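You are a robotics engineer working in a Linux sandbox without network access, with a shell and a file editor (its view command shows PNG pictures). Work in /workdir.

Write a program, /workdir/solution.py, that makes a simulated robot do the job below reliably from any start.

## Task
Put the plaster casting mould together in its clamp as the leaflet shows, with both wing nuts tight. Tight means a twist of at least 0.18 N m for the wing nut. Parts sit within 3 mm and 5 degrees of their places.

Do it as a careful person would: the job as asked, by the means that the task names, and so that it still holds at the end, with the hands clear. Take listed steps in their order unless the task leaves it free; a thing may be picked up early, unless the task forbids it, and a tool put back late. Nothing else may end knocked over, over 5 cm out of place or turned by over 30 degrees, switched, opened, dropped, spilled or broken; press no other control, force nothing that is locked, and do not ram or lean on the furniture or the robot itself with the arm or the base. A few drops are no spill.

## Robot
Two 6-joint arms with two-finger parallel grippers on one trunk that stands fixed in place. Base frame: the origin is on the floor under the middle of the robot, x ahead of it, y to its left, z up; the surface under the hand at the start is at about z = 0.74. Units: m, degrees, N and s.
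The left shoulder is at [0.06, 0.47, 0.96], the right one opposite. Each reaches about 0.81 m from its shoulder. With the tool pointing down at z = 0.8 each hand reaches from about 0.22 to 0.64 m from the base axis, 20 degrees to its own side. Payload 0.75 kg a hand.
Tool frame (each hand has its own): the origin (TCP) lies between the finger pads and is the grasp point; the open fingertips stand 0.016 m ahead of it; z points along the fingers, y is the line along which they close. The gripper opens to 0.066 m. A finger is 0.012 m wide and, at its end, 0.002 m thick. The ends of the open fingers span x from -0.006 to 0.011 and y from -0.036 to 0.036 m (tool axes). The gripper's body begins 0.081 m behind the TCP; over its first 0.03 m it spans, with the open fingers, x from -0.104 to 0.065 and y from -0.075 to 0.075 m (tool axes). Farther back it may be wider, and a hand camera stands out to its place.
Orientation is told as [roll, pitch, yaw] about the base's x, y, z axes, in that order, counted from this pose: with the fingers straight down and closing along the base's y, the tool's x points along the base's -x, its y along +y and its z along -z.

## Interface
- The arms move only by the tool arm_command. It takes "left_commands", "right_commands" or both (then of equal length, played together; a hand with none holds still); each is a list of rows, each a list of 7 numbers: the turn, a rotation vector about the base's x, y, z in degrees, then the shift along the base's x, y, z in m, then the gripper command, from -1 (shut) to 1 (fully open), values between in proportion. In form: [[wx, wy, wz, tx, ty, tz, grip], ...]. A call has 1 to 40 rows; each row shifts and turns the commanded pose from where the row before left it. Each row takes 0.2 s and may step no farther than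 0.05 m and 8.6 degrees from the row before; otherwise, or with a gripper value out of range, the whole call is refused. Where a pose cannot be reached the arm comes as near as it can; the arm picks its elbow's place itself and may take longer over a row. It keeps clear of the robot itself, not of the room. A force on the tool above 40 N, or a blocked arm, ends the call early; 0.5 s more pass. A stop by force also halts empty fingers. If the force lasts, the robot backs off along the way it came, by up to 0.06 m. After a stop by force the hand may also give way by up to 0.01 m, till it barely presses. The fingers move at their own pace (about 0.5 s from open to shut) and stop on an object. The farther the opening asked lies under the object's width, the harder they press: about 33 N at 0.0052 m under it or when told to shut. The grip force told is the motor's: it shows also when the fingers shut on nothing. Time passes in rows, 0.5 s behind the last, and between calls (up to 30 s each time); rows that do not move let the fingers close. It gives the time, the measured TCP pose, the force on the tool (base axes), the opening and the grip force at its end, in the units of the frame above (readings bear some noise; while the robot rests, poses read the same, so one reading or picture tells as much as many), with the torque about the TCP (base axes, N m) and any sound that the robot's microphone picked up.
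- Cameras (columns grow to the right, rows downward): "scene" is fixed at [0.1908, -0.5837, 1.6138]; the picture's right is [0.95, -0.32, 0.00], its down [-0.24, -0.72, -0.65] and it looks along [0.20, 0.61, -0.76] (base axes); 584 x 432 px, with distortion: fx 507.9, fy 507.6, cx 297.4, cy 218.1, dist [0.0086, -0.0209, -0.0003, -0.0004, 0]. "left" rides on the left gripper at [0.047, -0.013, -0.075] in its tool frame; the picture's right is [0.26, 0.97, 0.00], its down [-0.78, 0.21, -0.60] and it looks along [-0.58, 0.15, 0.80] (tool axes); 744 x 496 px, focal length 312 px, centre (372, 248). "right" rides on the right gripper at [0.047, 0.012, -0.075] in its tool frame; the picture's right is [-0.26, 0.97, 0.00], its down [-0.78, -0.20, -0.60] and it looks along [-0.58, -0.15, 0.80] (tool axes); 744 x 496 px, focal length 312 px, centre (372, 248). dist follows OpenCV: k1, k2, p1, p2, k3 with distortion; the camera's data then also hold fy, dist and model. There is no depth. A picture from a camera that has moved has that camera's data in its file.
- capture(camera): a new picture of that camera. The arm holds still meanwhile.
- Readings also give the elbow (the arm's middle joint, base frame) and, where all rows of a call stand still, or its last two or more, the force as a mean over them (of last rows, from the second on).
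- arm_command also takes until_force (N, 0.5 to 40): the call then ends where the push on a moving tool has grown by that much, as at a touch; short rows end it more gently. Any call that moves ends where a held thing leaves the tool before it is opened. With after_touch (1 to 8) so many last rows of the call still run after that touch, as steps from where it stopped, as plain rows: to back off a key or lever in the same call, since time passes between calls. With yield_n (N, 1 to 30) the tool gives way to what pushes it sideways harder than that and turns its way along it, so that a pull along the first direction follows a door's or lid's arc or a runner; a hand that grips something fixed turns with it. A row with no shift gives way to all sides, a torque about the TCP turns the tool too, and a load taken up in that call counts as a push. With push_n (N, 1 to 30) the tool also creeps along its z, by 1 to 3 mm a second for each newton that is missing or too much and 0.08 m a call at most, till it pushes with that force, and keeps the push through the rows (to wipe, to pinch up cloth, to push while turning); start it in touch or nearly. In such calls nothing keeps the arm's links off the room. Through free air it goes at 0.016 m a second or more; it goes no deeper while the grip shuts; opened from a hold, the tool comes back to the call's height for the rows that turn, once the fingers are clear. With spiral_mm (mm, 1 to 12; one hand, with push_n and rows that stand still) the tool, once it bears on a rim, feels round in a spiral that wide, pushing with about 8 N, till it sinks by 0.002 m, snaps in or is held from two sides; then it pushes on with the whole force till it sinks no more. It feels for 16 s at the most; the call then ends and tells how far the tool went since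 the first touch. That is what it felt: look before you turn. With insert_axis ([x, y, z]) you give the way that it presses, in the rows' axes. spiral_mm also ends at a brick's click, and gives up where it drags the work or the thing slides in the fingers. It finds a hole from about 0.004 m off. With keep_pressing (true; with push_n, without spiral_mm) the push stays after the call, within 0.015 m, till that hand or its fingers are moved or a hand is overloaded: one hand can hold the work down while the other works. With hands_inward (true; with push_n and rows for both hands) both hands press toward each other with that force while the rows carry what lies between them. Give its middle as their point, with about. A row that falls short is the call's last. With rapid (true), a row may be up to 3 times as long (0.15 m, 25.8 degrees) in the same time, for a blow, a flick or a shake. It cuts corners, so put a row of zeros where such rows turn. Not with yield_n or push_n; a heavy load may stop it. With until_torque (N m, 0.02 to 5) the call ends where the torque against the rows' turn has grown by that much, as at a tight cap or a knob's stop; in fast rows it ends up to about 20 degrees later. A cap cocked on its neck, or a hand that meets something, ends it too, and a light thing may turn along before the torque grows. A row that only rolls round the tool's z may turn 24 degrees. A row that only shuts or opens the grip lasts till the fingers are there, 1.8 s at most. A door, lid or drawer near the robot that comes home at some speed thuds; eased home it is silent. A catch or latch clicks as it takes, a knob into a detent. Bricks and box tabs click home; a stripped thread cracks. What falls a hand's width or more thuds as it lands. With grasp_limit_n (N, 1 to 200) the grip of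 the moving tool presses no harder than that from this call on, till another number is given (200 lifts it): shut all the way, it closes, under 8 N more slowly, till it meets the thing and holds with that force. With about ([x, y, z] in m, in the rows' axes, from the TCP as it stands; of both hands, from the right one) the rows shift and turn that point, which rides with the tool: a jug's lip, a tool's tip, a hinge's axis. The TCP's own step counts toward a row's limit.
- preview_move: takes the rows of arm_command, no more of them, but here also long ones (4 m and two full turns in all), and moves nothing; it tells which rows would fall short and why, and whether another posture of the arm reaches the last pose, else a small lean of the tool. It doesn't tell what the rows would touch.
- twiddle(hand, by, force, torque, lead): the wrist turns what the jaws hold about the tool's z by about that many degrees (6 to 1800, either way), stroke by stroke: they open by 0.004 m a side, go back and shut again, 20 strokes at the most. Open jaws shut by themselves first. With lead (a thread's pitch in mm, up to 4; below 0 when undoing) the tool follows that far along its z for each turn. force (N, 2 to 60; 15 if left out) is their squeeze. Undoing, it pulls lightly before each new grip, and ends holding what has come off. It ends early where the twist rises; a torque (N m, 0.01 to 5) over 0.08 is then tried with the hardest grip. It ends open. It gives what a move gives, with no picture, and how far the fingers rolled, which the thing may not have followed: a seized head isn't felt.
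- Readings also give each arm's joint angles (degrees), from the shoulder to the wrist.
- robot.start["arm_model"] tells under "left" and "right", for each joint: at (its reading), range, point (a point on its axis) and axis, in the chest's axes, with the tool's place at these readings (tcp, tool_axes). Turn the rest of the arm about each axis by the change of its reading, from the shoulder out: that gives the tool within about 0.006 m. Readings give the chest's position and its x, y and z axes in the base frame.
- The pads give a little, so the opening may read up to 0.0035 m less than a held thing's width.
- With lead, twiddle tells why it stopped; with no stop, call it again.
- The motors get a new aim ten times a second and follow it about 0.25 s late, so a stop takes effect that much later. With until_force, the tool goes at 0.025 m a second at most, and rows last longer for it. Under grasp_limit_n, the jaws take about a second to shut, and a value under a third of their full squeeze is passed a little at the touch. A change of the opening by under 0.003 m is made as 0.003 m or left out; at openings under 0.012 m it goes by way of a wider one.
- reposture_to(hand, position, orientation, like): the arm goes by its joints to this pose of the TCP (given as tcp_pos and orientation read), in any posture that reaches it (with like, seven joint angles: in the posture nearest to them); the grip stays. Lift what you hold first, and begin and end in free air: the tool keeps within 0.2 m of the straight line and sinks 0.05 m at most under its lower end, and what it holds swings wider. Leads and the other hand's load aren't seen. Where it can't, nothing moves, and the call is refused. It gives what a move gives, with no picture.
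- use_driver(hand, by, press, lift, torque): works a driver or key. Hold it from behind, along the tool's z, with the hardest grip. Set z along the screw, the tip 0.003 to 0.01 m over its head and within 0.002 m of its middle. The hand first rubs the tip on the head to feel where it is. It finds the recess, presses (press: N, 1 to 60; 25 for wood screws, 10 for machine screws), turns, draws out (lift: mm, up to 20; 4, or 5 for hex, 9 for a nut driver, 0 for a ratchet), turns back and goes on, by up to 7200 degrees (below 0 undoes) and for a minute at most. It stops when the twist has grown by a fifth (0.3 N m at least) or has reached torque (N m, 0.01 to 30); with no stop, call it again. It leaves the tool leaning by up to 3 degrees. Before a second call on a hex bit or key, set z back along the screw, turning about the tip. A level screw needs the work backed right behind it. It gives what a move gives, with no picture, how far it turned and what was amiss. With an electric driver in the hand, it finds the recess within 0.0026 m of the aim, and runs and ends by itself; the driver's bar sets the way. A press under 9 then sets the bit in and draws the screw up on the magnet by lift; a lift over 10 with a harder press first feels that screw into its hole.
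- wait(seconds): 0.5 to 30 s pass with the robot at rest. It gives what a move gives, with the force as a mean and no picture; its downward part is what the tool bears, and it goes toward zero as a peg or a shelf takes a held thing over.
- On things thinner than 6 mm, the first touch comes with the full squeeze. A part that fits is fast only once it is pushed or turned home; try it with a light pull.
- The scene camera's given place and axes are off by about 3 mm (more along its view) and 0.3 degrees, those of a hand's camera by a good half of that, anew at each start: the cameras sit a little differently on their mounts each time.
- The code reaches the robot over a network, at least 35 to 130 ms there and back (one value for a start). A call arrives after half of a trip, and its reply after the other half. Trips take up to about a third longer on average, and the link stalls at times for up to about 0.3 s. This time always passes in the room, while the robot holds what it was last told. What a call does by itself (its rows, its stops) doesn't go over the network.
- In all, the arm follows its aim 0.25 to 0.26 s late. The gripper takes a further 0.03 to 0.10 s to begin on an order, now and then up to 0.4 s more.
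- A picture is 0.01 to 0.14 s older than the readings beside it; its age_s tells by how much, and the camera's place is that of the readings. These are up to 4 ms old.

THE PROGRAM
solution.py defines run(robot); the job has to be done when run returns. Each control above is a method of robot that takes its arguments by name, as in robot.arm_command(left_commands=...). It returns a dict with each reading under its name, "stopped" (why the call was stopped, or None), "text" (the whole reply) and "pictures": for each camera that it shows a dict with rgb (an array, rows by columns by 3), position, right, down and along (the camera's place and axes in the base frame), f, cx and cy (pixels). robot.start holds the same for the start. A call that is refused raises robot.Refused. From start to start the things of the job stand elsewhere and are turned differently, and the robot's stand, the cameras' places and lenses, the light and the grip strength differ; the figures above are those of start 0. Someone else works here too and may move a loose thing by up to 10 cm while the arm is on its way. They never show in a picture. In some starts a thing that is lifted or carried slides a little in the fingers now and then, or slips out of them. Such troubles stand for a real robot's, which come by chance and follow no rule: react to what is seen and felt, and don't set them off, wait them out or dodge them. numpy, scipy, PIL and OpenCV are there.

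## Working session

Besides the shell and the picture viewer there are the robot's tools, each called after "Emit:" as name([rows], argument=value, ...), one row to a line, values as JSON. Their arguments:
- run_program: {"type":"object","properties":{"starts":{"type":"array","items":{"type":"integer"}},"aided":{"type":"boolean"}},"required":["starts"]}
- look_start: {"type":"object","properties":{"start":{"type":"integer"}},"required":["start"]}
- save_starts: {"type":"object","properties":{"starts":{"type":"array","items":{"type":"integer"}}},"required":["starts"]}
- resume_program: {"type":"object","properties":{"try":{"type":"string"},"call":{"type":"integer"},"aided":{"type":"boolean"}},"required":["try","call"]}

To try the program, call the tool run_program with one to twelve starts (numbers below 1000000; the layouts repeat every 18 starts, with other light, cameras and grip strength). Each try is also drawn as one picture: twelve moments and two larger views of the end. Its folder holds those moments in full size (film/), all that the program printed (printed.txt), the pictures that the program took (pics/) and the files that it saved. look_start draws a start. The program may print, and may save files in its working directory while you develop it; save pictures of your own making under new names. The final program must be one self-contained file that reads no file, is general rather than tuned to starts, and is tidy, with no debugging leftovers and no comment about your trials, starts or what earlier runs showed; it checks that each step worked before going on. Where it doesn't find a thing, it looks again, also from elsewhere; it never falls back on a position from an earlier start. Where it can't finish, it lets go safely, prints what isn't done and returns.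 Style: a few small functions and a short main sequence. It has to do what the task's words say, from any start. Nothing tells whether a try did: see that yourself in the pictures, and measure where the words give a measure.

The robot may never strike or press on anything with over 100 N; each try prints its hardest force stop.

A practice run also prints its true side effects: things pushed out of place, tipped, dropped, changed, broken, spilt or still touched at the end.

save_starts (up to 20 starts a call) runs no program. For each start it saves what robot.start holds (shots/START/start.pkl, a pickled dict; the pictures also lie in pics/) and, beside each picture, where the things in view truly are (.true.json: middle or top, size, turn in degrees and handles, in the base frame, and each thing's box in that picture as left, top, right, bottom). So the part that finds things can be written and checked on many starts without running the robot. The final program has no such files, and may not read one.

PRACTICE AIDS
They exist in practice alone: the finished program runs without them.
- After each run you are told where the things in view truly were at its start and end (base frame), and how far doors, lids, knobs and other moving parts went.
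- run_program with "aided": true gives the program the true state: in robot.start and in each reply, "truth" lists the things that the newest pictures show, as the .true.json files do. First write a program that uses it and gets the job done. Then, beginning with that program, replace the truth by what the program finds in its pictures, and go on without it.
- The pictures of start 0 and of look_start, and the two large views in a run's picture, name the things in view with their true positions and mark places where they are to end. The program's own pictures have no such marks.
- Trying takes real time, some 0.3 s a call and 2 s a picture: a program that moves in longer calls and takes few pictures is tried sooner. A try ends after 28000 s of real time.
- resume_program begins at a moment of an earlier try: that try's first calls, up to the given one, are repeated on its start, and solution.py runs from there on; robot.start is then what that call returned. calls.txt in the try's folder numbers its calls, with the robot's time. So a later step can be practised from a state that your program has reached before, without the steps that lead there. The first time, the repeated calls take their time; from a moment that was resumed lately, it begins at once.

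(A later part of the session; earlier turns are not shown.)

View /tmp/m0.png

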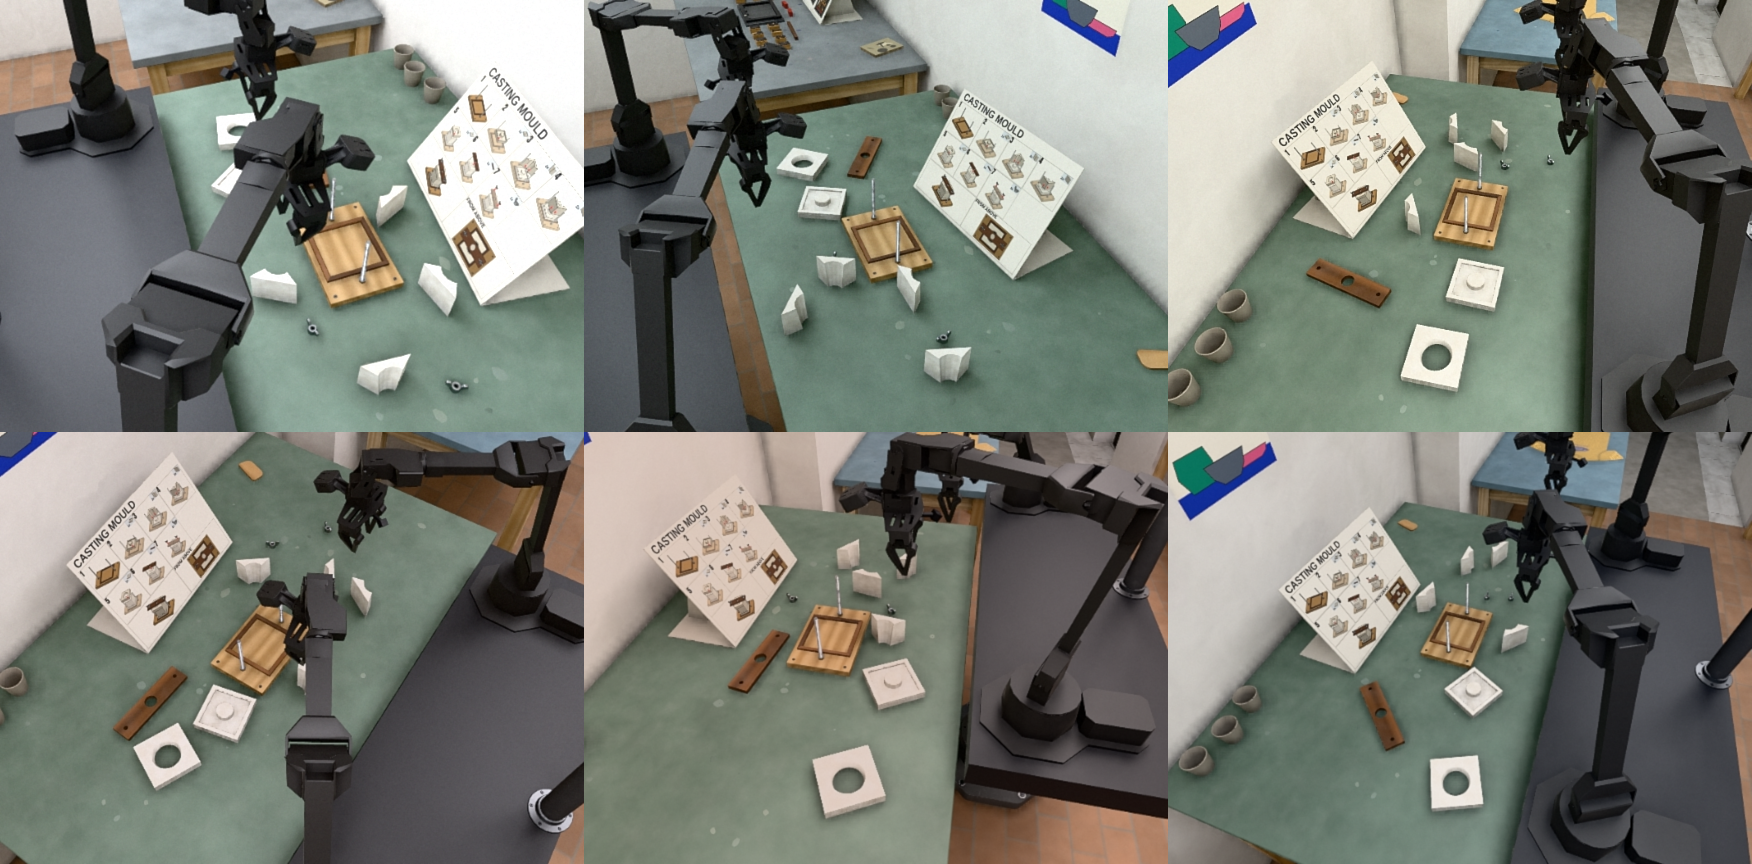

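View /tmp/m1.png

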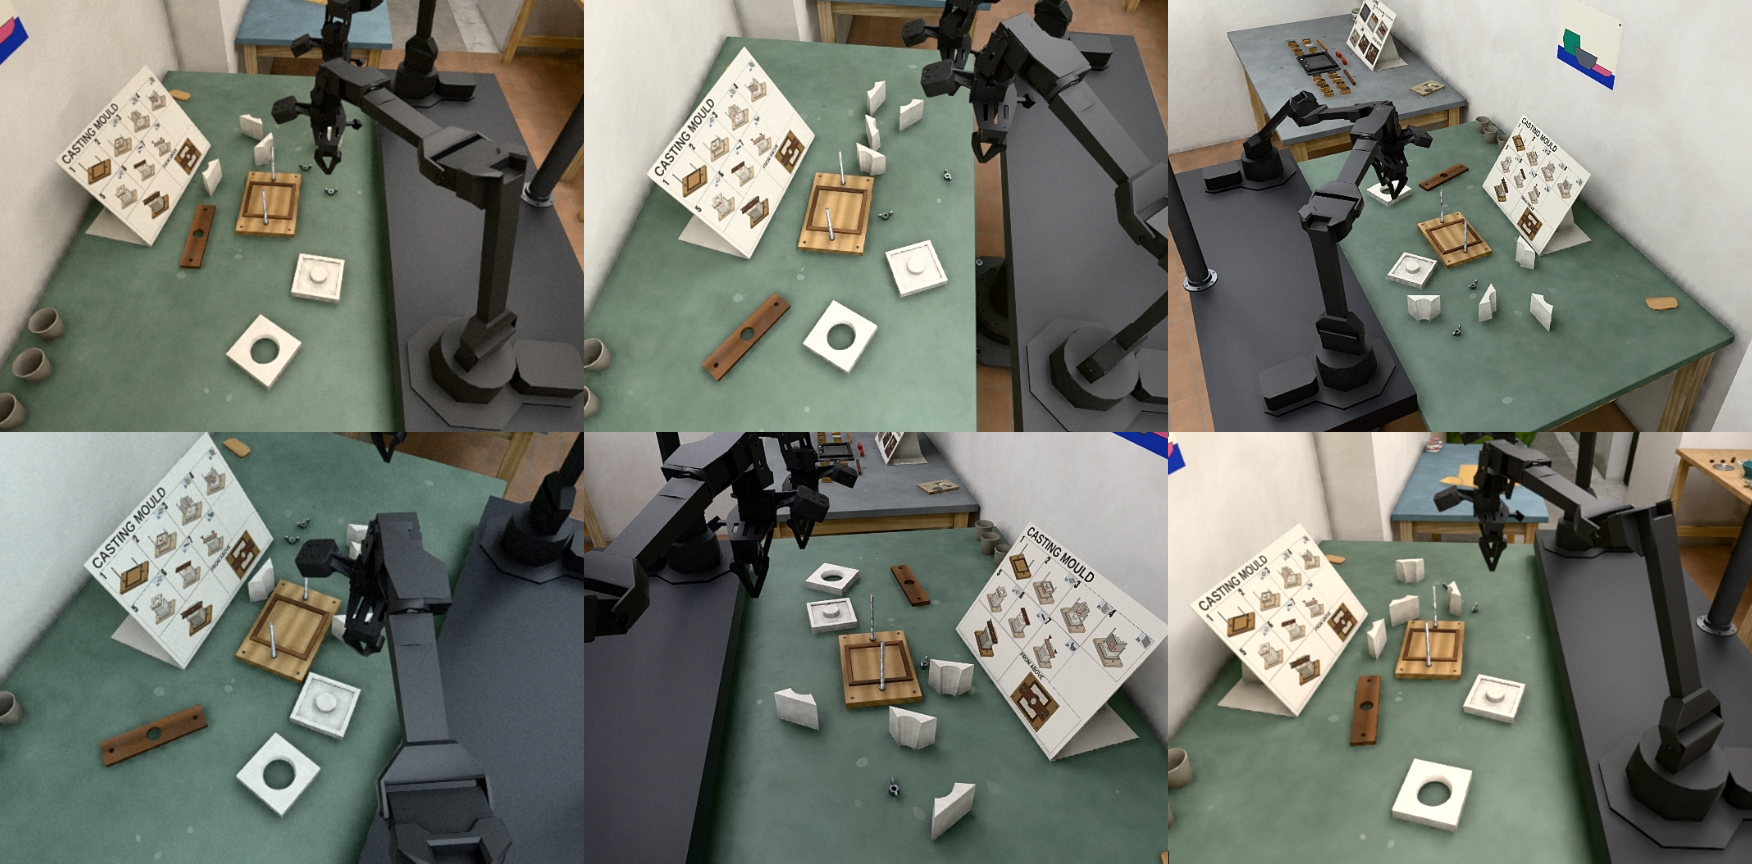

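View /tmp/m2.png

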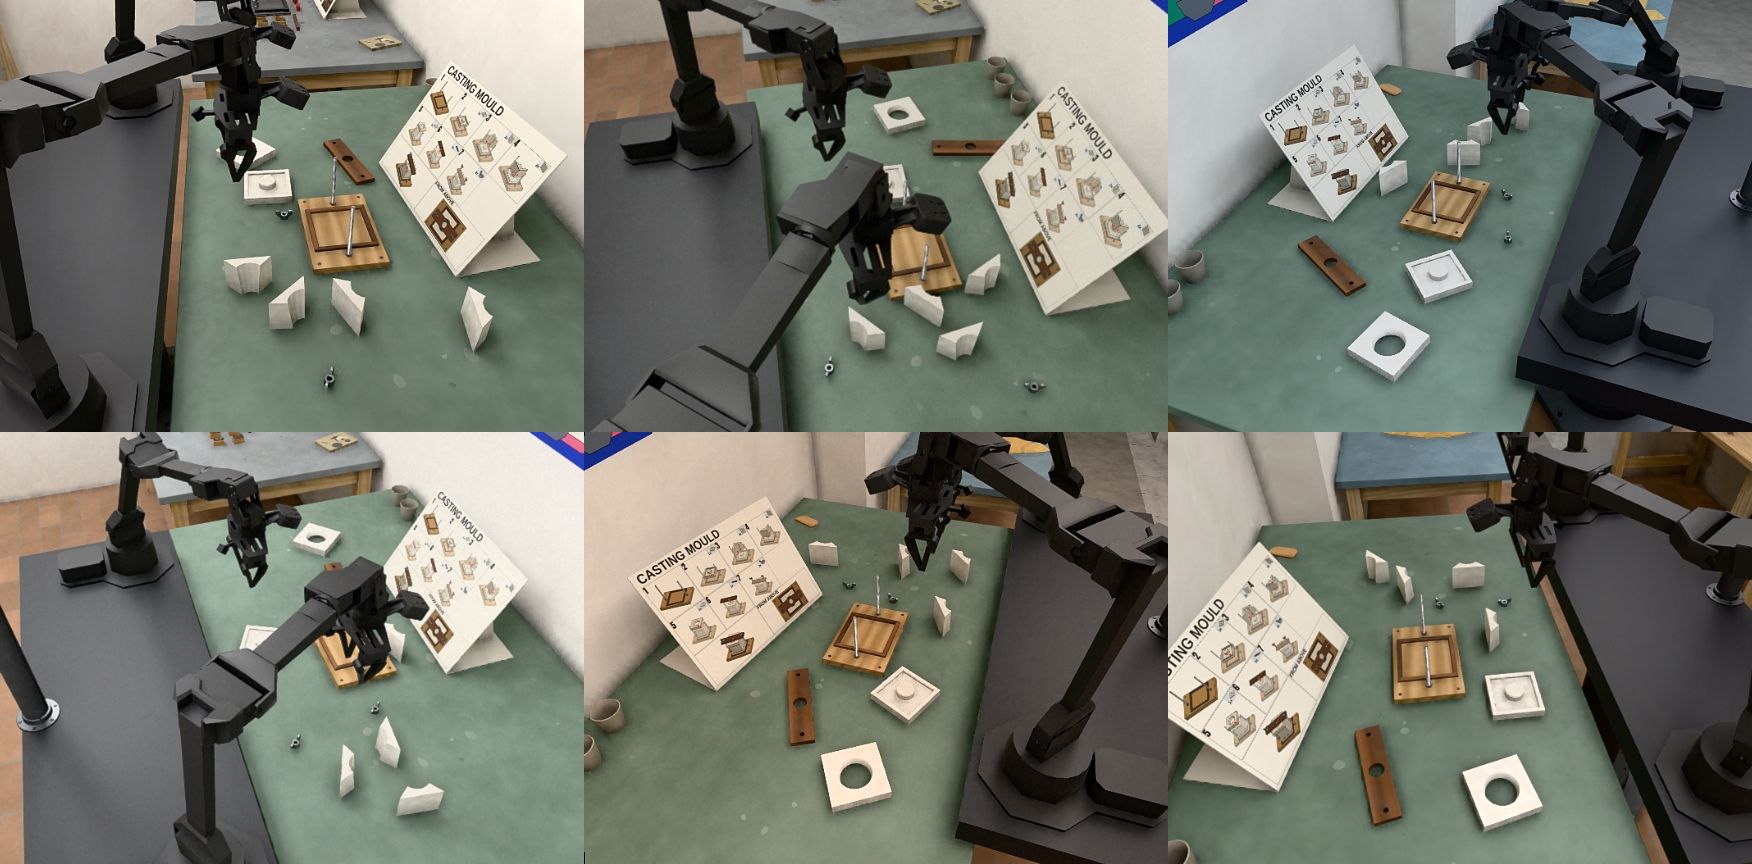

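```bash
cd /workdir; cat > base.py <<'E'
import numpy as np, cv2, pickle
from scipy.spatial.transform import Rotation as Rot
R0=np.diag([-1.,1,-1])
def Rori(o): return Rot.from_euler('xyz',o,degrees=True).as_matrix()@R0
class Arm:
    def __init__(s,robot,name):
        s.r=robot; s.n=name; s.last=robot.start
        s.p=np.array(robot.start[name+'_tcp_pos']); s.R=Rori(robot.start[name+'_orientation']); s.g=1.0
    def go(s,p,R=None,g=None,step=0.04,ang=8,hold=0,**kw):
        p=np.array(p,float); R=s.R if R is None else R; g=s.g if g is None else g
        w=Rot.from_matrix(R@s.R.T).as_rotvec(degrees=True); d=p-s.p
        n=int(max(1,np.ceil(np.linalg.norm(d)/step),np.ceil(np.linalg.norm(w)/ang)))
        rows=[[*(w/n),*(d/n),g]]*n+[[0,0,0,0,0,0,g]]*hold
        rows=[[float(x) for x in r] for r in rows]
        while rows:
            s.last=s.r.arm_command(**{s.n+'_commands':rows[:40]},**kw); rows=rows[40:]
        s.p=p; s.R=R; s.g=g
        l=s.last
        print(s.n,'cmd',np.round(p,4),'got',l[s.n+'_tcp_pos'],l[s.n+'_orientation'],'F',l[s.n+'_contact_force'],'w',l[s.n+'_gripper_width'],'q',l[s.n+'_joint angles'],l['stopped'],l['time_s'],list(l.get('pictures',{})))
        return l
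E
cat base.py > solution.py; cat >> solution.py <<'E'
def run(robot):
    L=Arm(robot,'left'); R=Arm(robot,'right')
    L.go([0.35,0.4,1.0],Rori([0,0,0]))
    print(L.last['text'])
    R.go([0.55,-0.03,1.0],Rori([0,-25,0]))
    r=robot.capture(camera='right'); print(r['text'], r.keys())
    R.go([0.66,0.05,0.97],Rori([0,-35,0])); robot.capture(camera='right')
    R.go([0.66,-0.05,0.97],Rori([0,-35,0])); robot.capture(camera='right')
    R.go([0.66,-0.05,0.9],Rori([0,-35,0])); robot.capture(camera='right')
    R.go([0.66,0.05,0.9],Rori([0,-35,0])); robot.capture(camera='right')
    R.go([0.5,0.0,1.0],Rori([0,0,0])); robot.capture(camera='right')
    R.go([0.4,-0.3,0.95],Rori([0,10,0])); robot.capture(camera='right')
    robot.capture(camera='scene')
E
```

```text
(no output)
```

Emit:
run_program(starts=[0], aided=true)

```text
start 0: the program ran to its end; ended at 12 s after 16 calls; force stops 0; side effects: none; picture: runs/003_start0/film.png
truly, at the start (base frame, m): mould foot middle [0.335, 0.266, 0.754], turned 130.0 degrees; mould side middle [0.441, -0.287, 0.775], turned 176.0 degrees; mould side middle [0.316, -0.048, 0.775], turned -31.0 degrees; mould side middle [0.613, 0.074, 0.775], turned 25.0 degrees; mould side middle [0.619, -0.157, 0.775], turned -78.0 degrees; pouring collar middle [0.369, 0.452, 0.751], turned 80.0 degrees; clamp bar middle [0.518, 0.3, 0.746], turned 78.0 degrees; wing nut middle [0.555, -0.333, 0.75], turned -33.0 degrees; wing nut middle [0.357, -0.148, 0.75], turned 101.0 degrees
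truly, at the end (base frame, m): mould foot middle [0.335, 0.266, 0.754], turned 130.0 degrees; mould side middle [0.441, -0.287, 0.775], turned 176.0 degrees; mould side middle [0.316, -0.048, 0.775], turned -31.0 degrees; mould side middle [0.613, 0.074, 0.775], turned 25.0 degrees; mould side middle [0.619, -0.157, 0.775], turned -78.0 degrees; pouring collar middle [0.369, 0.452, 0.751], turned 80.0 degrees; clamp bar middle [0.518, 0.3, 0.746], turned 78.0 degrees; wing nut middle [0.555, -0.333, 0.75], turned -33.0 degrees; wing nut middle [0.357, -0.148, 0.75], turned 101.0 degrees
left cmd [0.35 0.4  1.  ] got [0.352, 0.3976, 0.9994] [-0.4, 0.3, 0.2] F [5.0, -1.5, 0.9] w 0.0661 q [13.6, -9.5, 0.0, 112.4, 0.5, 77.4, 13.7] None 1.6 []
time_s: 1.6
left_tcp_pos: [0.352, 0.3976, 0.9994]
left_orientation: [-0.4, 0.3, 0.2]
left_contact_force: [5.0, -1.5, 0.9]
left_torque: [0.1, 0.04, 0.05]
left_gripper_width: 0.0661
left_grasp_force: 0.1
left_joint angles: [13.6, -9.5, 0.0, 112.4, 0.5, 77.4, 13.7]
left_elbow: [0.0692, 0.468, 1.266]
right_tcp_pos: [0.3389, -0.0966, 1.013]
right_orientation: [-1.0, 0.6, 0.3]
right_contact_force: [1.7, 2.2, 1.2]
right_torque: [-0.09, 0.07, 0.01]
right_gripper_width: 0.0661
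right_grasp_force: 0.1
right_joint angles: [53.3, 22.5, 0.0, 67.8, -0.1, 90.9, 52.9]
right_elbow: [0.162, -0.334, 1.2141]
left joints allow a turn about the tool's z of: [180.0, -160.0]
chest position: [0.0, -0.0, 0.96]
chest axes: [[1.0, 0.0, 0.0], [0.0, 1.0, 0.0], [0.0, 0.0, 1.0]]
right cmd [ 0.55 -0.03  1.  ] got [0.4884, -0.0488, 0.9996] [-0.5, -17.6, 0.7] F [-3.7, -4.6, -0.3] w 0.0661 q [48.9, 54.4, 0.0, 15.3, -13.5, 98.5, 44.9] None 3.2 []
taken dict_keys(['stopped', 'text', 'taken', 'truth', 'pictures'])
right cmd [0.66 0.05 0.97] got [0.4894, -0.0477, 0.9996] [-0.3, -17.8, 0.7] F [-3.0, -2.2, 0.5] w 0.0661 q [48.9, 55.2, 0.0, 13.7, -13.5, 98.9, 44.7] None 4.0 []
right cmd [ 0.66 -0.05  0.97] got [0.4946, -0.1468, 0.9932] [-0.8, -17.4, 0.4] F [7.6, 7.2, 0.9] w 0.0661 q [41.0, 28.8, 0.0, 63.1, -12.1, 75.5, 42.4] None 5.3 []
right cmd [ 0.66 -0.05  0.9 ] got [0.491, -0.1483, 0.937] [0.2, -18.2, 0.5] F [2.5, 0.9, 2.2] w 0.0661 q [41.0, 28.7, 0.0, 74.3, -12.9, 63.4, 44.8] None 6.3 []
right cmd [0.66 0.05 0.9 ] got [0.4897, -0.0499, 0.9305] [-0.6, -17.6, 1.1] F [-9.1, -9.5, -2.1] w 0.0661 q [48.7, 47.0, 0.0, 43.1, -13.6, 78.6, 49.1] None 7.6 []
right cmd [0.5 0.  1. ] got [0.3325, -0.0949, 1.0279] [-0.4, 16.8, 0.0] F [7.7, 7.9, 2.2] w 0.0661 q [48.8, 30.2, 0.0, 54.1, 12.8, 106.9, 51.2] None 9.2 []
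right cmd [ 0.4  -0.3   0.95] got [0.2335, -0.3952, 0.988] [0.7, 26.3, 0.2] F [4.3, 2.0, 1.0] w 0.0661 q [15.5, -13.4, 0.0, 122.5, 7.5, 96.2, 14.6] None 11.6 []
```

```bash
cd /workdir; ls runs/003_start0 runs/003_start0/pics; cat runs/003_start0/calls.txt; python3 -c "
import pickle
for s in range(18):
    d=pickle.load(open(f'shots/{s}/start.pkl','rb'))
    print(d['arm_model']['left']['point'][1],d['arm_model']['right']['point'][1],d['pictures']['left']['f'],d['pictures']['right']['f'],d['pictures']['left']['rgb'].shape, d['pictures']['scene']['rgb'].shape,d['pictures']['scene']['f'], [k for k in d['pictures']['left']])
"
```

```text
runs/003_start0:
calls.txt
film
film.png
pics
printed.txt
solution.py

runs/003_start0/pics:
000_left.json
000_left.png
000_right.json
000_right.png
000_scene.json
000_scene.png
003_right.json
003_right.png
005_right.json
005_right.png
008_right.json
008_right.png
010_right.json
010_right.png
012_right.json
012_right.png
014_right.json
014_right.png
017_right.json
017_right.png
018_scene.json
018_scene.png
1 1.6 s arm_command
2 3.2 s arm_command
3 3.2 s capture
4 4.0 s arm_command
5 4.0 s capture
6 5.3 s arm_command
7 5.4 s capture
8 6.3 s arm_command
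9 6.4 s capture
10 7.6 s arm_command
11 7.6 s capture
12 9.2 s arm_command
13 9.2 s capture
14 11.6 s arm_command
15 11.6 s capture
16 11.7 s capture
[0.06, 0.47, 0.0] [0.06, -0.47, 0.0] 311.6 311.6 (496, 744, 3) (432, 584, 3) 507.9 ['position', 'right', 'down', 'along', 'f', 'cx', 'cy', 'age_s', 'rgb']
[0.06, 0.47, 0.0] [0.06, -0.47, 0.0] 311.6 311.6 (496, 744, 3) (432, 584, 3) 589.0 ['position', 'right', 'down', 'along', 'f', 'cx', 'cy', 'age_s', 'rgb']
[0.06, 0.47, 0.0] [0.06, -0.47, 0.0] 311.6 311.6 (496, 744, 3) (432, 584, 3) 402.5 ['position', 'right', 'down', 'along', 'f', 'cx', 'cy', 'age_s', 'rgb']
[0.06, 0.47, 0.0] [0.06, -0.47, 0.0] 311.6 311.6 (496, 744, 3) (432, 584, 3) 589.0 ['position', 'right', 'down', 'along', 'f', 'cx', 'cy', 'age_s', 'rgb']
[0.06, 0.47, 0.0] [0.06, -0.47, 0.0] 311.6 311.6 (496, 744, 3) (432, 584, 3) 427.0 ['position', 'right', 'down', 'along', 'f', 'cx', 'cy', 'age_s', 'rgb']
[0.06, 0.47, 0.0] [0.06, -0.47, 0.0] 311.6 311.6 (496, 744, 3) (432, 584, 3) 378.8 ['position', 'right', 'down', 'along', 'f', 'cx', 'cy', 'age_s', 'rgb']
[0.06, 0.47, 0.0] [0.06, -0.47, 0.0] 311.6 311.6 (496, 744, 3) (432, 584, 3) 406.7 ['position', 'right', 'down', 'along', 'f', 'cx', 'cy', 'age_s', 'rgb']
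[0.06, 0.47, 0.0] [0.06, -0.47, 0.0] 311.6 311.6 (496, 744, 3) (432, 584, 3) 451.0 ['position', 'right', 'down', 'along', 'f', 'cx', 'cy', 'age_s', 'rgb']
[0.06, 0.47, 0.0] [0.06, -0.47, 0.0] 311.6 311.6 (496, 744, 3) (432, 584, 3) 589.0 ['position', 'right', 'down', 'along', 'f', 'cx', 'cy', 'age_s', 'rgb']
[0.06, 0.47, 0.0] [0.06, -0.47, 0.0] 311.6 311.6 (496, 744, 3) (432, 584, 3) 506.1 ['position', 'right', 'down', 'along', 'f', 'cx', 'cy', 'age_s', 'rgb']
[0.06, 0.47, 0.0] [0.06, -0.47, 0.0] 311.6 311.6 (496, 744, 3) (432, 584, 3) 479.2 ['position', 'right', 'down', 'along', 'f', 'cx', 'cy', 'age_s', 'rgb']
[0.06, 0.47, 0.0] [0.06, -0.47, 0.0] 311.6 311.6 (496, 744, 3) (432, 584, 3) 437.8 ['position', 'right', 'down', 'along', 'f', 'cx', 'cy', 'age_s', 'rgb']
[0.06, 0.47, 0.0] [0.06, -0.47, 0.0] 311.6 311.6 (496, 744, 3) (432, 584, 3) 492.0 ['position', 'right', 'down', 'along', 'f', 'cx', 'cy', 'age_s', 'rgb']
[0.06, 0.47, 0.0] [0.06, -0.47, 0.0] 311.6 311.6 (496, 744, 3) (432, 584, 3) 475.4 ['position', 'right', 'down', 'along', 'f', 'cx', 'cy', 'age_s', 'rgb']
[0.06, 0.47, 0.0] [0.06, -0.47, 0.0] 311.6 311.6 (496, 744, 3) (432, 584, 3) 589.0 ['position', 'right', 'down', 'along', 'f', 'cx', 'cy', 'age_s', 'rgb']
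[0.06, 0.47, 0.0] [0.06, -0.47, 0.0] 311.6 311.6 (496, 744, 3) (432, 584, 3) 589.0 ['position', 'right', 'down', 'along', 'f', 'cx', 'cy', 'age_s', 'rgb']
[0.06, 0.47, 0.0] [0.06, -0.47, 0.0] 311.6 311.6 (496, 744, 3) (432, 584, 3) 437.5 ['position', 'right', 'down', 'along', 'f', 'cx', 'cy', 'age_s', 'rgb']
[0.06, 0.47, 0.0] [0.06, -0.47, 0.0] 311.6 311.6 (496, 744, 3) (432, 584, 3) 456.8 ['position', 'right', 'down', 'along', 'f', 'cx', 'cy', 'age_s', 'rgb']
```

View /workdir/runs/003_start0/film.png

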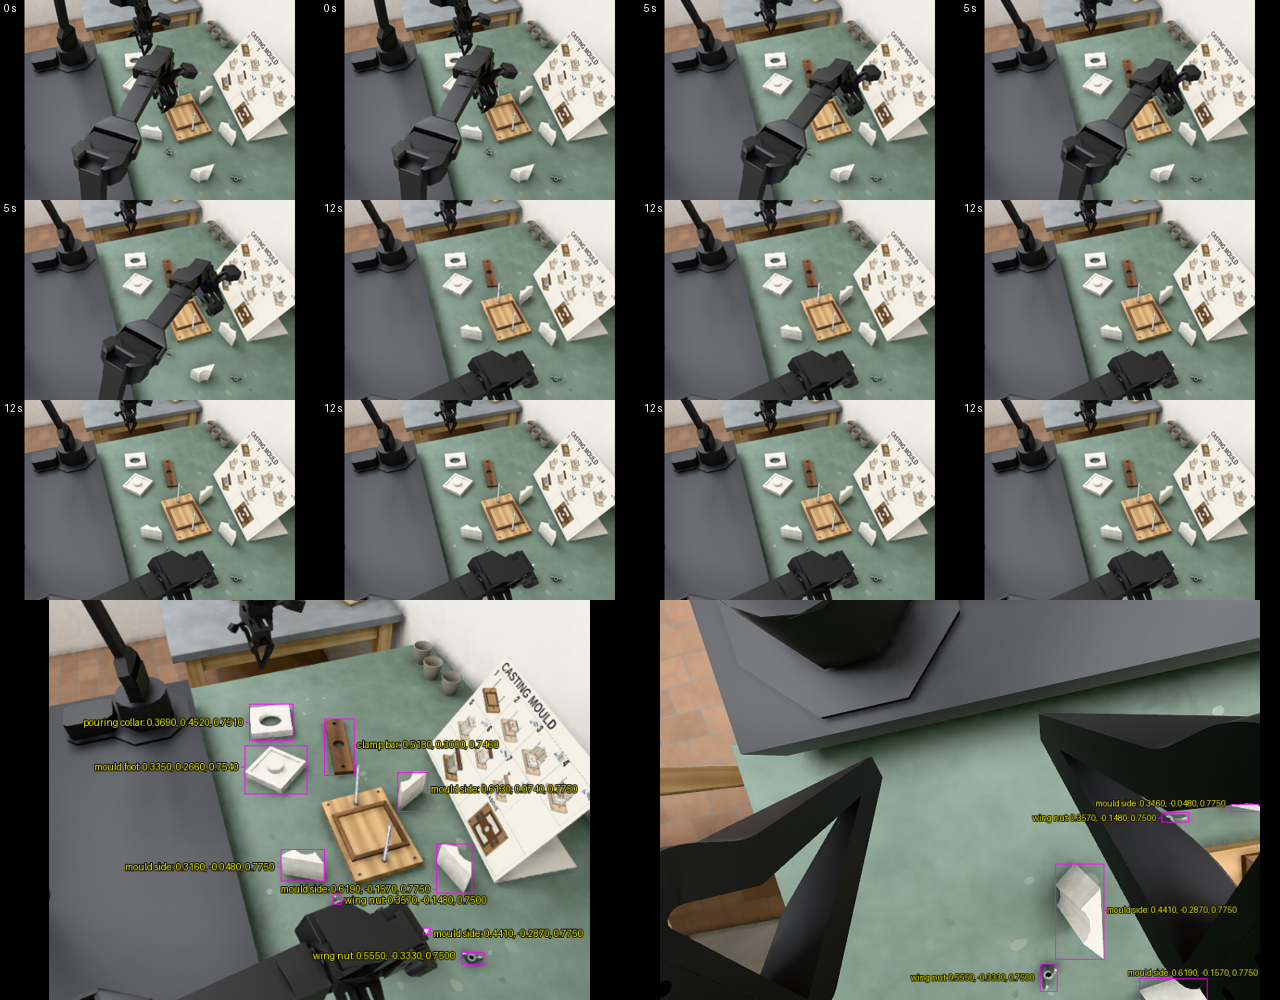

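```bash
cd /workdir; python3 -c "
import cv2,numpy as np
a=[cv2.imread(f'runs/003_start0/pics/{n}_right.png')[::-1,::-1] for n in ['003','008','010','012']]
cv2.imwrite('/tmp/a.png',np.vstack([np.hstack(a[:2]),np.hstack(a[2:])]))
"
```

```text
(no output)
```

View /tmp/a.png

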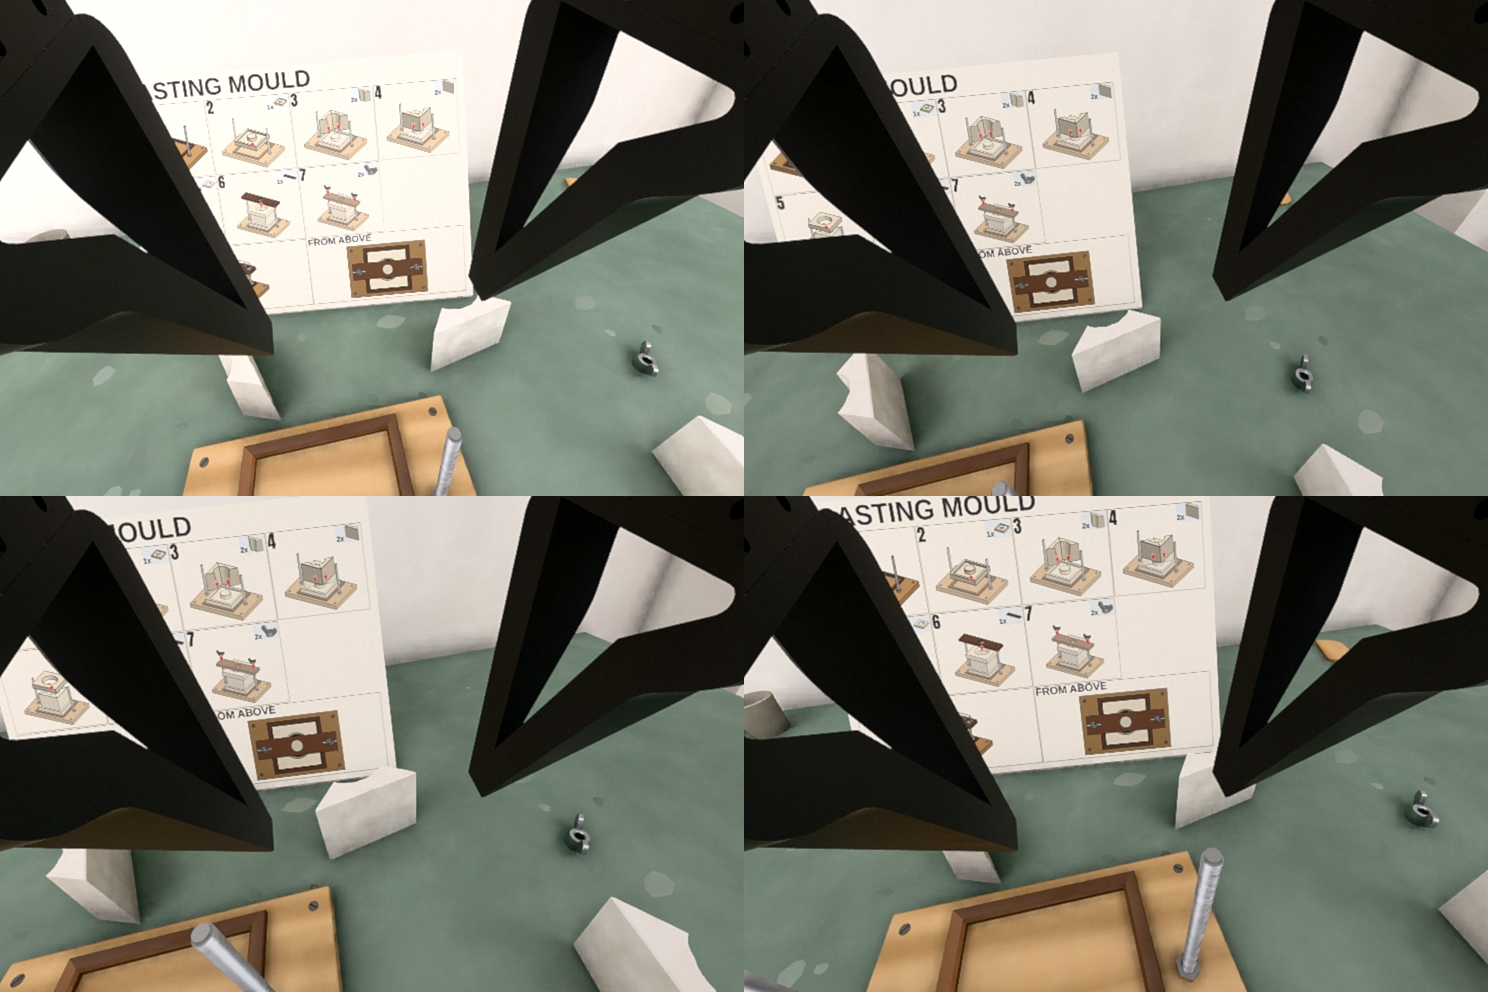

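```bash
cd /workdir; cat > topview.py <<'E'
import pickle, json, numpy as np, cv2
def project(cam,P):
    Q=(P-cam['position'])@np.array([cam['right'],cam['down'],cam['along']]).T
    x=Q[...,0]/Q[...,2]; y=Q[...,1]/Q[...,2]
    if 'dist' in cam:
        k1,k2,p1,p2,k3=cam['dist']; r2=x*x+y*y; f=1+k1*r2+k2*r2*r2+k3*r2**3
        x,y=x*f+2*p1*x*y+p2*(r2+2*x*x), y*f+p1*(r2+2*y*y)+2*p2*x*y
    return np.stack([cam['cx']+cam['f']*x,cam['cy']+cam.get('fy',cam['f'])*y],-1)
def top(cam,z,x0=0.15,x1=0.95,y0=-0.6,y1=0.75,res=0.0025):
    X,Y=np.meshgrid(np.arange(x1,x0,-res),np.arange(y1,y0,-res),indexing='ij')
    uv=project(cam,np.stack([X,Y,np.full_like(X,z)],-1)).astype(np.float32)
    return cv2.remap(cam['rgb'],uv[...,0],uv[...,1],cv2.INTER_LINEAR)
if __name__=='__main__':
    ims=[]
    for s in range(18):
        d=pickle.load(open(f'shots/{s}/start.pkl','rb'))
        im=top(d['pictures']['scene'],0.755)[:,:,::-1].copy()
        for sy in (0.47,-0.47):
            for r,c in ((0.59,(0,0,255)),(0.69,(0,255,255))):
                cv2.circle(im,(int((0.75-sy)/0.0025),int((0.95-0.06)/0.0025)),int(r/0.0025),c,1)
        cv2.putText(im,str(s),(5,20),0,0.7,(255,0,255),2)
        ims.append(im)
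    for i in range(2):
        cv2.imwrite(f'/tmp/m{i}.png',np.vstack([np.hstack(ims[i*9+j*3:i*9+j*3+3]) for j in range(3)]))
E
python3 topview.py
```

```text
(no output)
```

View /tmp/m0.png

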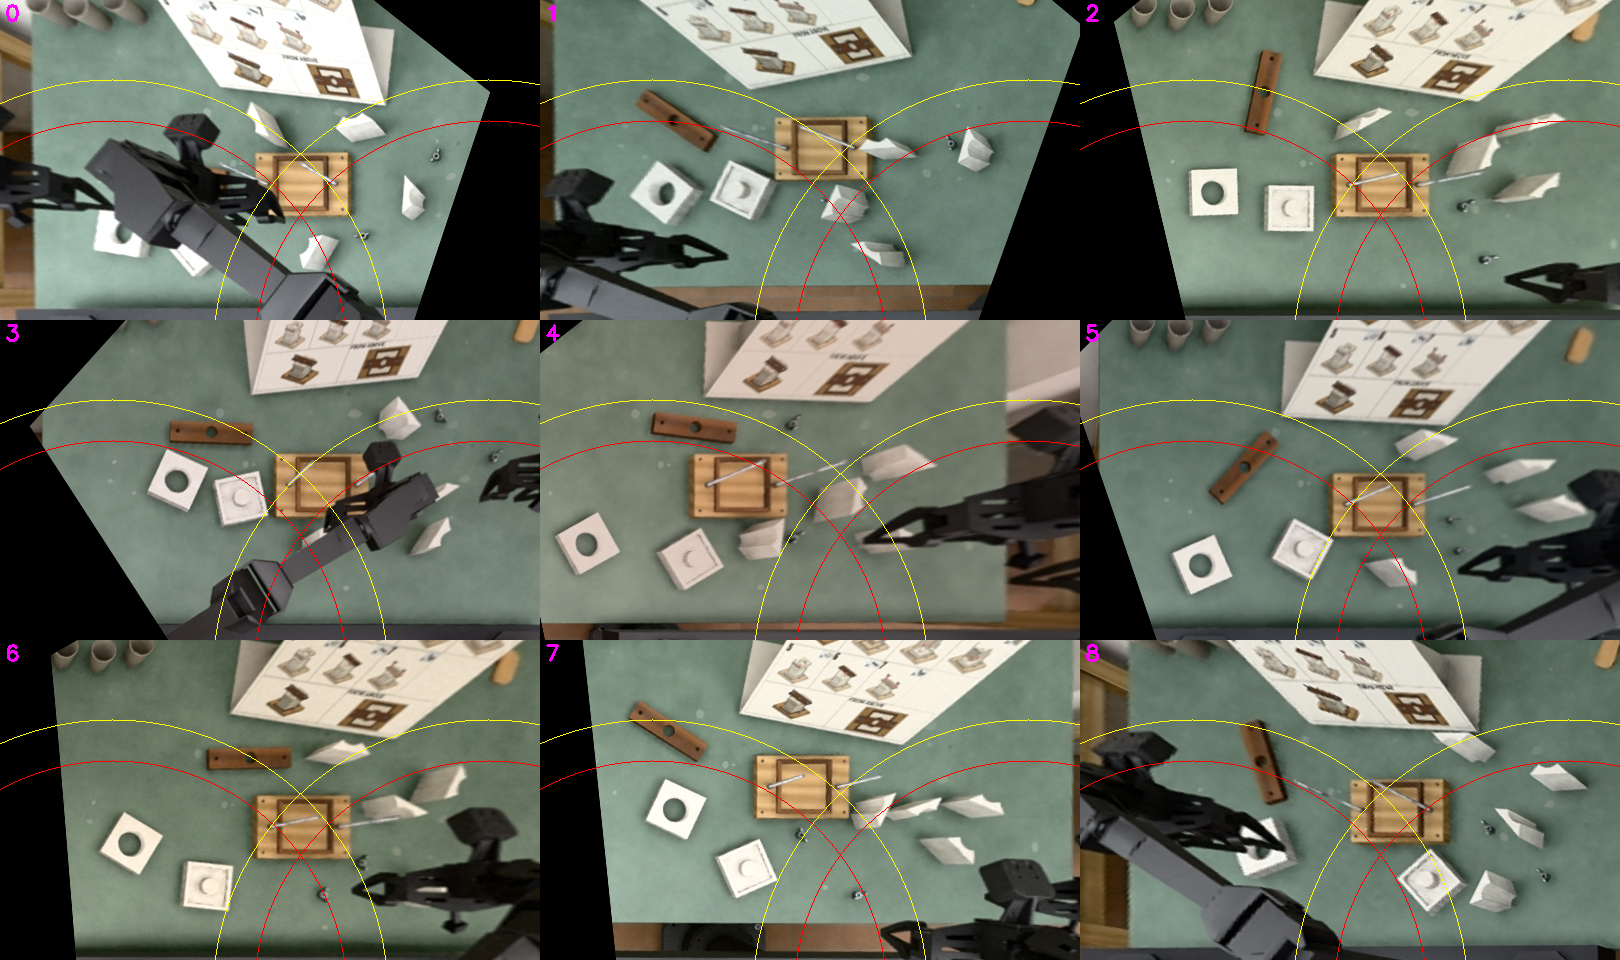

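View /tmp/m1.png

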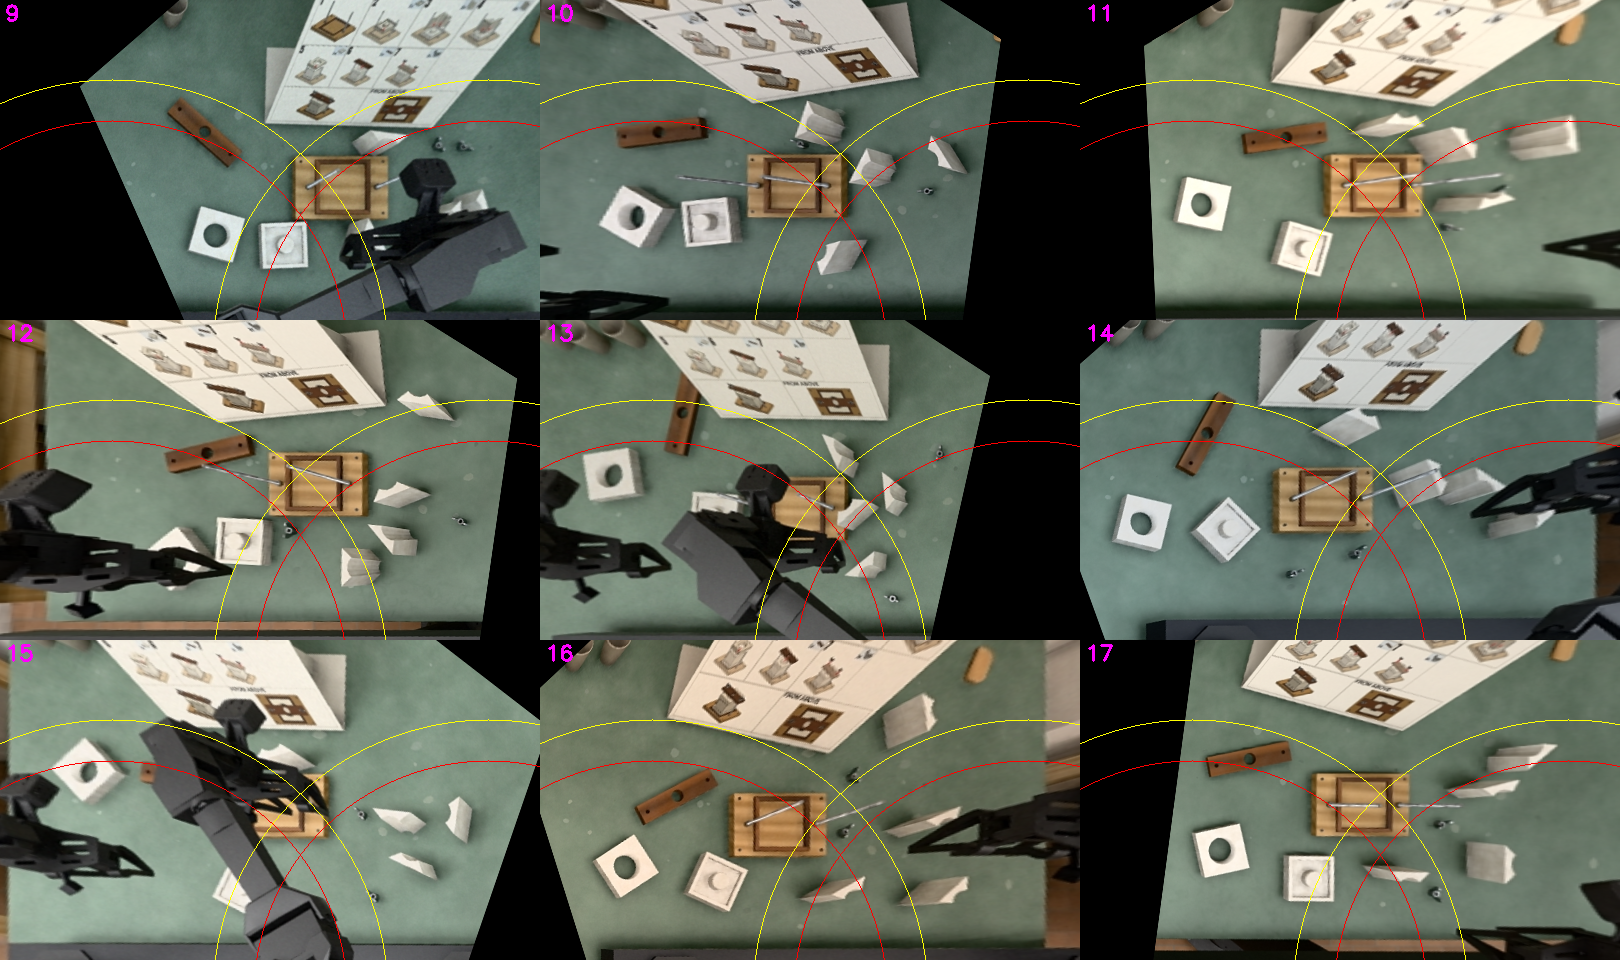

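```bash
cd /workdir; cat > base.py <<'E'
import numpy as np, cv2, pickle
from scipy.spatial.transform import Rotation as Rot
R0=np.diag([-1.,1,-1])
def Rori(o): return Rot.from_euler('xyz',o,degrees=True).as_matrix()@R0
def rot(ax,d): return Rot.from_euler(ax,d,degrees=True).as_matrix()
SH={'left':np.array([0.06,0.47,0.96]),'right':np.array([0.06,-0.47,0.96])}
def fk(n,q):
    s=-1 if n=='left' else 1
    q1,q2,_,q4,q5,q6,q7=q
    R=rot('z',s*q1)@rot('y',q2); p=SH[n]+R@[0.06,0,0.3]
    R=R@rot('y',q4-90); p=p+R@[0.3,0,0]
    R=R@rot('x',s*q5)@rot('y',q6)@rot('x',s*q7)@rot('y',90)
    return p+R[:,2]*0.1997,R
def ik(n,p,R):
    s=-1 if n=='left' else 1
    w=p-0.1997*R[:,2]-SH[n]; d=np.linalg.norm(w); a,b=np.hypot(.06,.3),.3
    if d>0.603: return None
    q1=np.degrees(np.arctan2(w[1],w[0])); el=np.degrees(np.arctan2(w[2],np.hypot(*w[:2])))
    A=np.degrees(np.arccos((a*a+d*d-b*b)/(2*a*d))); B=np.degrees(np.arccos((b*b+d*d-a*a)/(2*b*d)))
    q2=90-(el+A)-11.31; pitch=B-el; q4=pitch+90-q2
    M=(rot('z',q1)@rot('y',pitch)).T@R@rot('y',-90)
    q5,q6,q7=Rot.from_matrix(M).as_euler('XYX',degrees=True)
    return np.array([s*q1,q2,0,q4,s*q5,q6,s*q7])
def tilted(n,p,tilt,yaw,az=None):
    if az is None: az=np.degrees(np.arctan2(p[1]-SH[n][1],p[0]-SH[n][0]))
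    return rot('z',az)@rot('y',-tilt)@rot('z',yaw-az)@R0
LOG=[]
class Arm:
    def __init__(s,robot,name):
        s.r=robot; s.n=name; s.last=robot.start
        s.p=np.array(robot.start[name+'_tcp_pos']); s.R=Rori(robot.start[name+'_orientation']); s.g=1.0
    def go(s,p=None,R=None,g=None,step=0.04,ang=8,hold=0,**kw):
        p=s.p if p is None else np.array(p,float); R=s.R if R is None else R; g=s.g if g is None else g
        if ik(s.n,p,R) is None: print('unreachable',p); return
        w=Rot.from_matrix(R@s.R.T).as_rotvec(degrees=True); d=p-s.p
        n=int(max(1,np.ceil(np.linalg.norm(d)/step),np.ceil(np.linalg.norm(w)/ang)))
        rows=[[*(w/n),*(d/n),g]]*n+[[0,0,0,0,0,0,g]]*hold
        rows=[[float(x) for x in r] for r in rows]
        while rows:
            s.last=s.r.arm_command(**{s.n+'_commands':rows[:40]},**kw); rows=rows[40:]
        s.p=p; s.R=R; s.g=g
        l=s.last
        e=Rot.from_matrix(Rori(l[s.n+'_orientation'])@R.T).as_rotvec(degrees=True)
        print(s.n,'cmd',np.round(p,4),'err',np.round((l[s.n+'_tcp_pos']-p)*1000,1),e.round(1),'F',l[s.n+'_contact_force'],'w',l[s.n+'_gripper_width'],'dq',(l[s.n+'_joint angles']-ik(s.n,p,R)).round(1),l['stopped'],l['time_s'])
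        return l
    def shot(s,tag):
        r=s.r.capture(camera=s.n); LOG.append(dict(tag=tag,arm=s.n,cam=r['pictures'][s.n],read={k:v for k,v in s.last.items() if k not in('pictures',)},cmd=(s.p,s.R),truth=r.get('truth')))
def save(): pickle.dump(LOG,open('log.pkl','wb'))
E
cat base.py > solution.py; cat >> solution.py <<'E'
def view(A,tag,target,back,tilt,yaw,az=None,side=0.02):
    target=np.array(target); R=tilted(A.n,target,tilt,yaw,az)
    p=target-R[:,2]*back+R[:,0]*(-side)
    A.go(p,R,hold=1); A.shot(tag)
def run(robot):
    L=Arm(robot,'left'); R=Arm(robot,'right')
    R.go([0.35,-0.35,1.0],Rori([0,0,0]))
    L.go(hold=2);L.go(hold=2);L.go(hold=2)
    F=[0.335,0.266,0.76]
    for b,t,y in [(0.12,0,0),(0.07,0,40),(0.07,-15,-50),(0.07,25,-50)]: view(L,'foot',F,b,t,y,side=0.0)
    C=[0.369,0.452,0.762]
    for b,t,y in [(0.12,0,0),(0.07,0,-10),(0.07,25,-10)]: view(L,'collar',C,b,t,y,side=0.0)
    B=[0.518,0.3,0.75]
    for b,t,y in [(0.12,0,-12),(0.07,0,-12),(0.07,25,-12)]: view(L,'bar',B,b,t,y,side=0.0)
    L.go([0.45,0.25,1.0])
    for b,t,y in [(0.22,10,0),(0.2,25,-45),(0.19,25,0),(0.19,40,-45)]: view(L,'base',[0.49,0,0.76],b,t,y)
    L.go([0.35,0.35,1.0],Rori([0,0,0]))
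    for b,t,y in [(0.22,10,0),(0.2,25,45),(0.19,40,45)]: view(R,'base',[0.49,0,0.76],b,t,y)
    R.go([0.44,-0.28,0.95],Rori([0,0,0]))
    S=[0.441,-0.287,0.81]
    for b,t,y in [(0.05,0,0),(0.05,0,90),(0.05,0,-90),(0.05,25,0)]: view(R,'side',S,b,t,y)
    N=[0.555,-0.333,0.755]
    R.go([0.55,-0.33,0.88],Rori([0,0,0]))
    for b,t,y in [(0.03,0,57),(0.025,0,-33),(0.025,20,57)]: view(R,'nut',N,b,t,y,side=0.01)
    R.go([0.55,-0.3,0.95],Rori([0,-20,0]))
    for p in ([0.6,-0.1,0.93],[0.62,-0.04,0.93]):
        R.go(p,tilted('right',p,55,10)); R.shot('leaf')
    save()
E
python3 -c "
from base import *
for n,q in (('left',[41.06, 9.47, 0.0, 86.56, 0.1, 85.18, 40.79]),('right',[48.9, 54.4, 0.0, 15.3, -13.5, 98.5, 44.9]),('right',[41.0, 28.8, 0.0, 63.1, -12.1, 75.5, 42.4])):
    p,R=fk(n,q); print(p,Rot.from_matrix(R@R0).as_euler('xyz',degrees=True),ik(n,p,R))
"
```

```text
[0.36339001 0.20524818 1.01486977] [ 0.71525652  0.98105471 -0.25442143] [41.06        9.46993247  0.         86.56006753  0.1        85.18
 40.79      ]
[ 0.48862331 -0.04879785  0.9995699 ] [ -0.48302715 -17.58458941   0.6848051 ] None
[ 0.49461851 -0.14589131  0.99344266] [ -0.68212243 -17.35265228   0.44673549] [ 41.          28.79993247   0.          63.10006753 -12.1
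  75.5         42.4       ]
```

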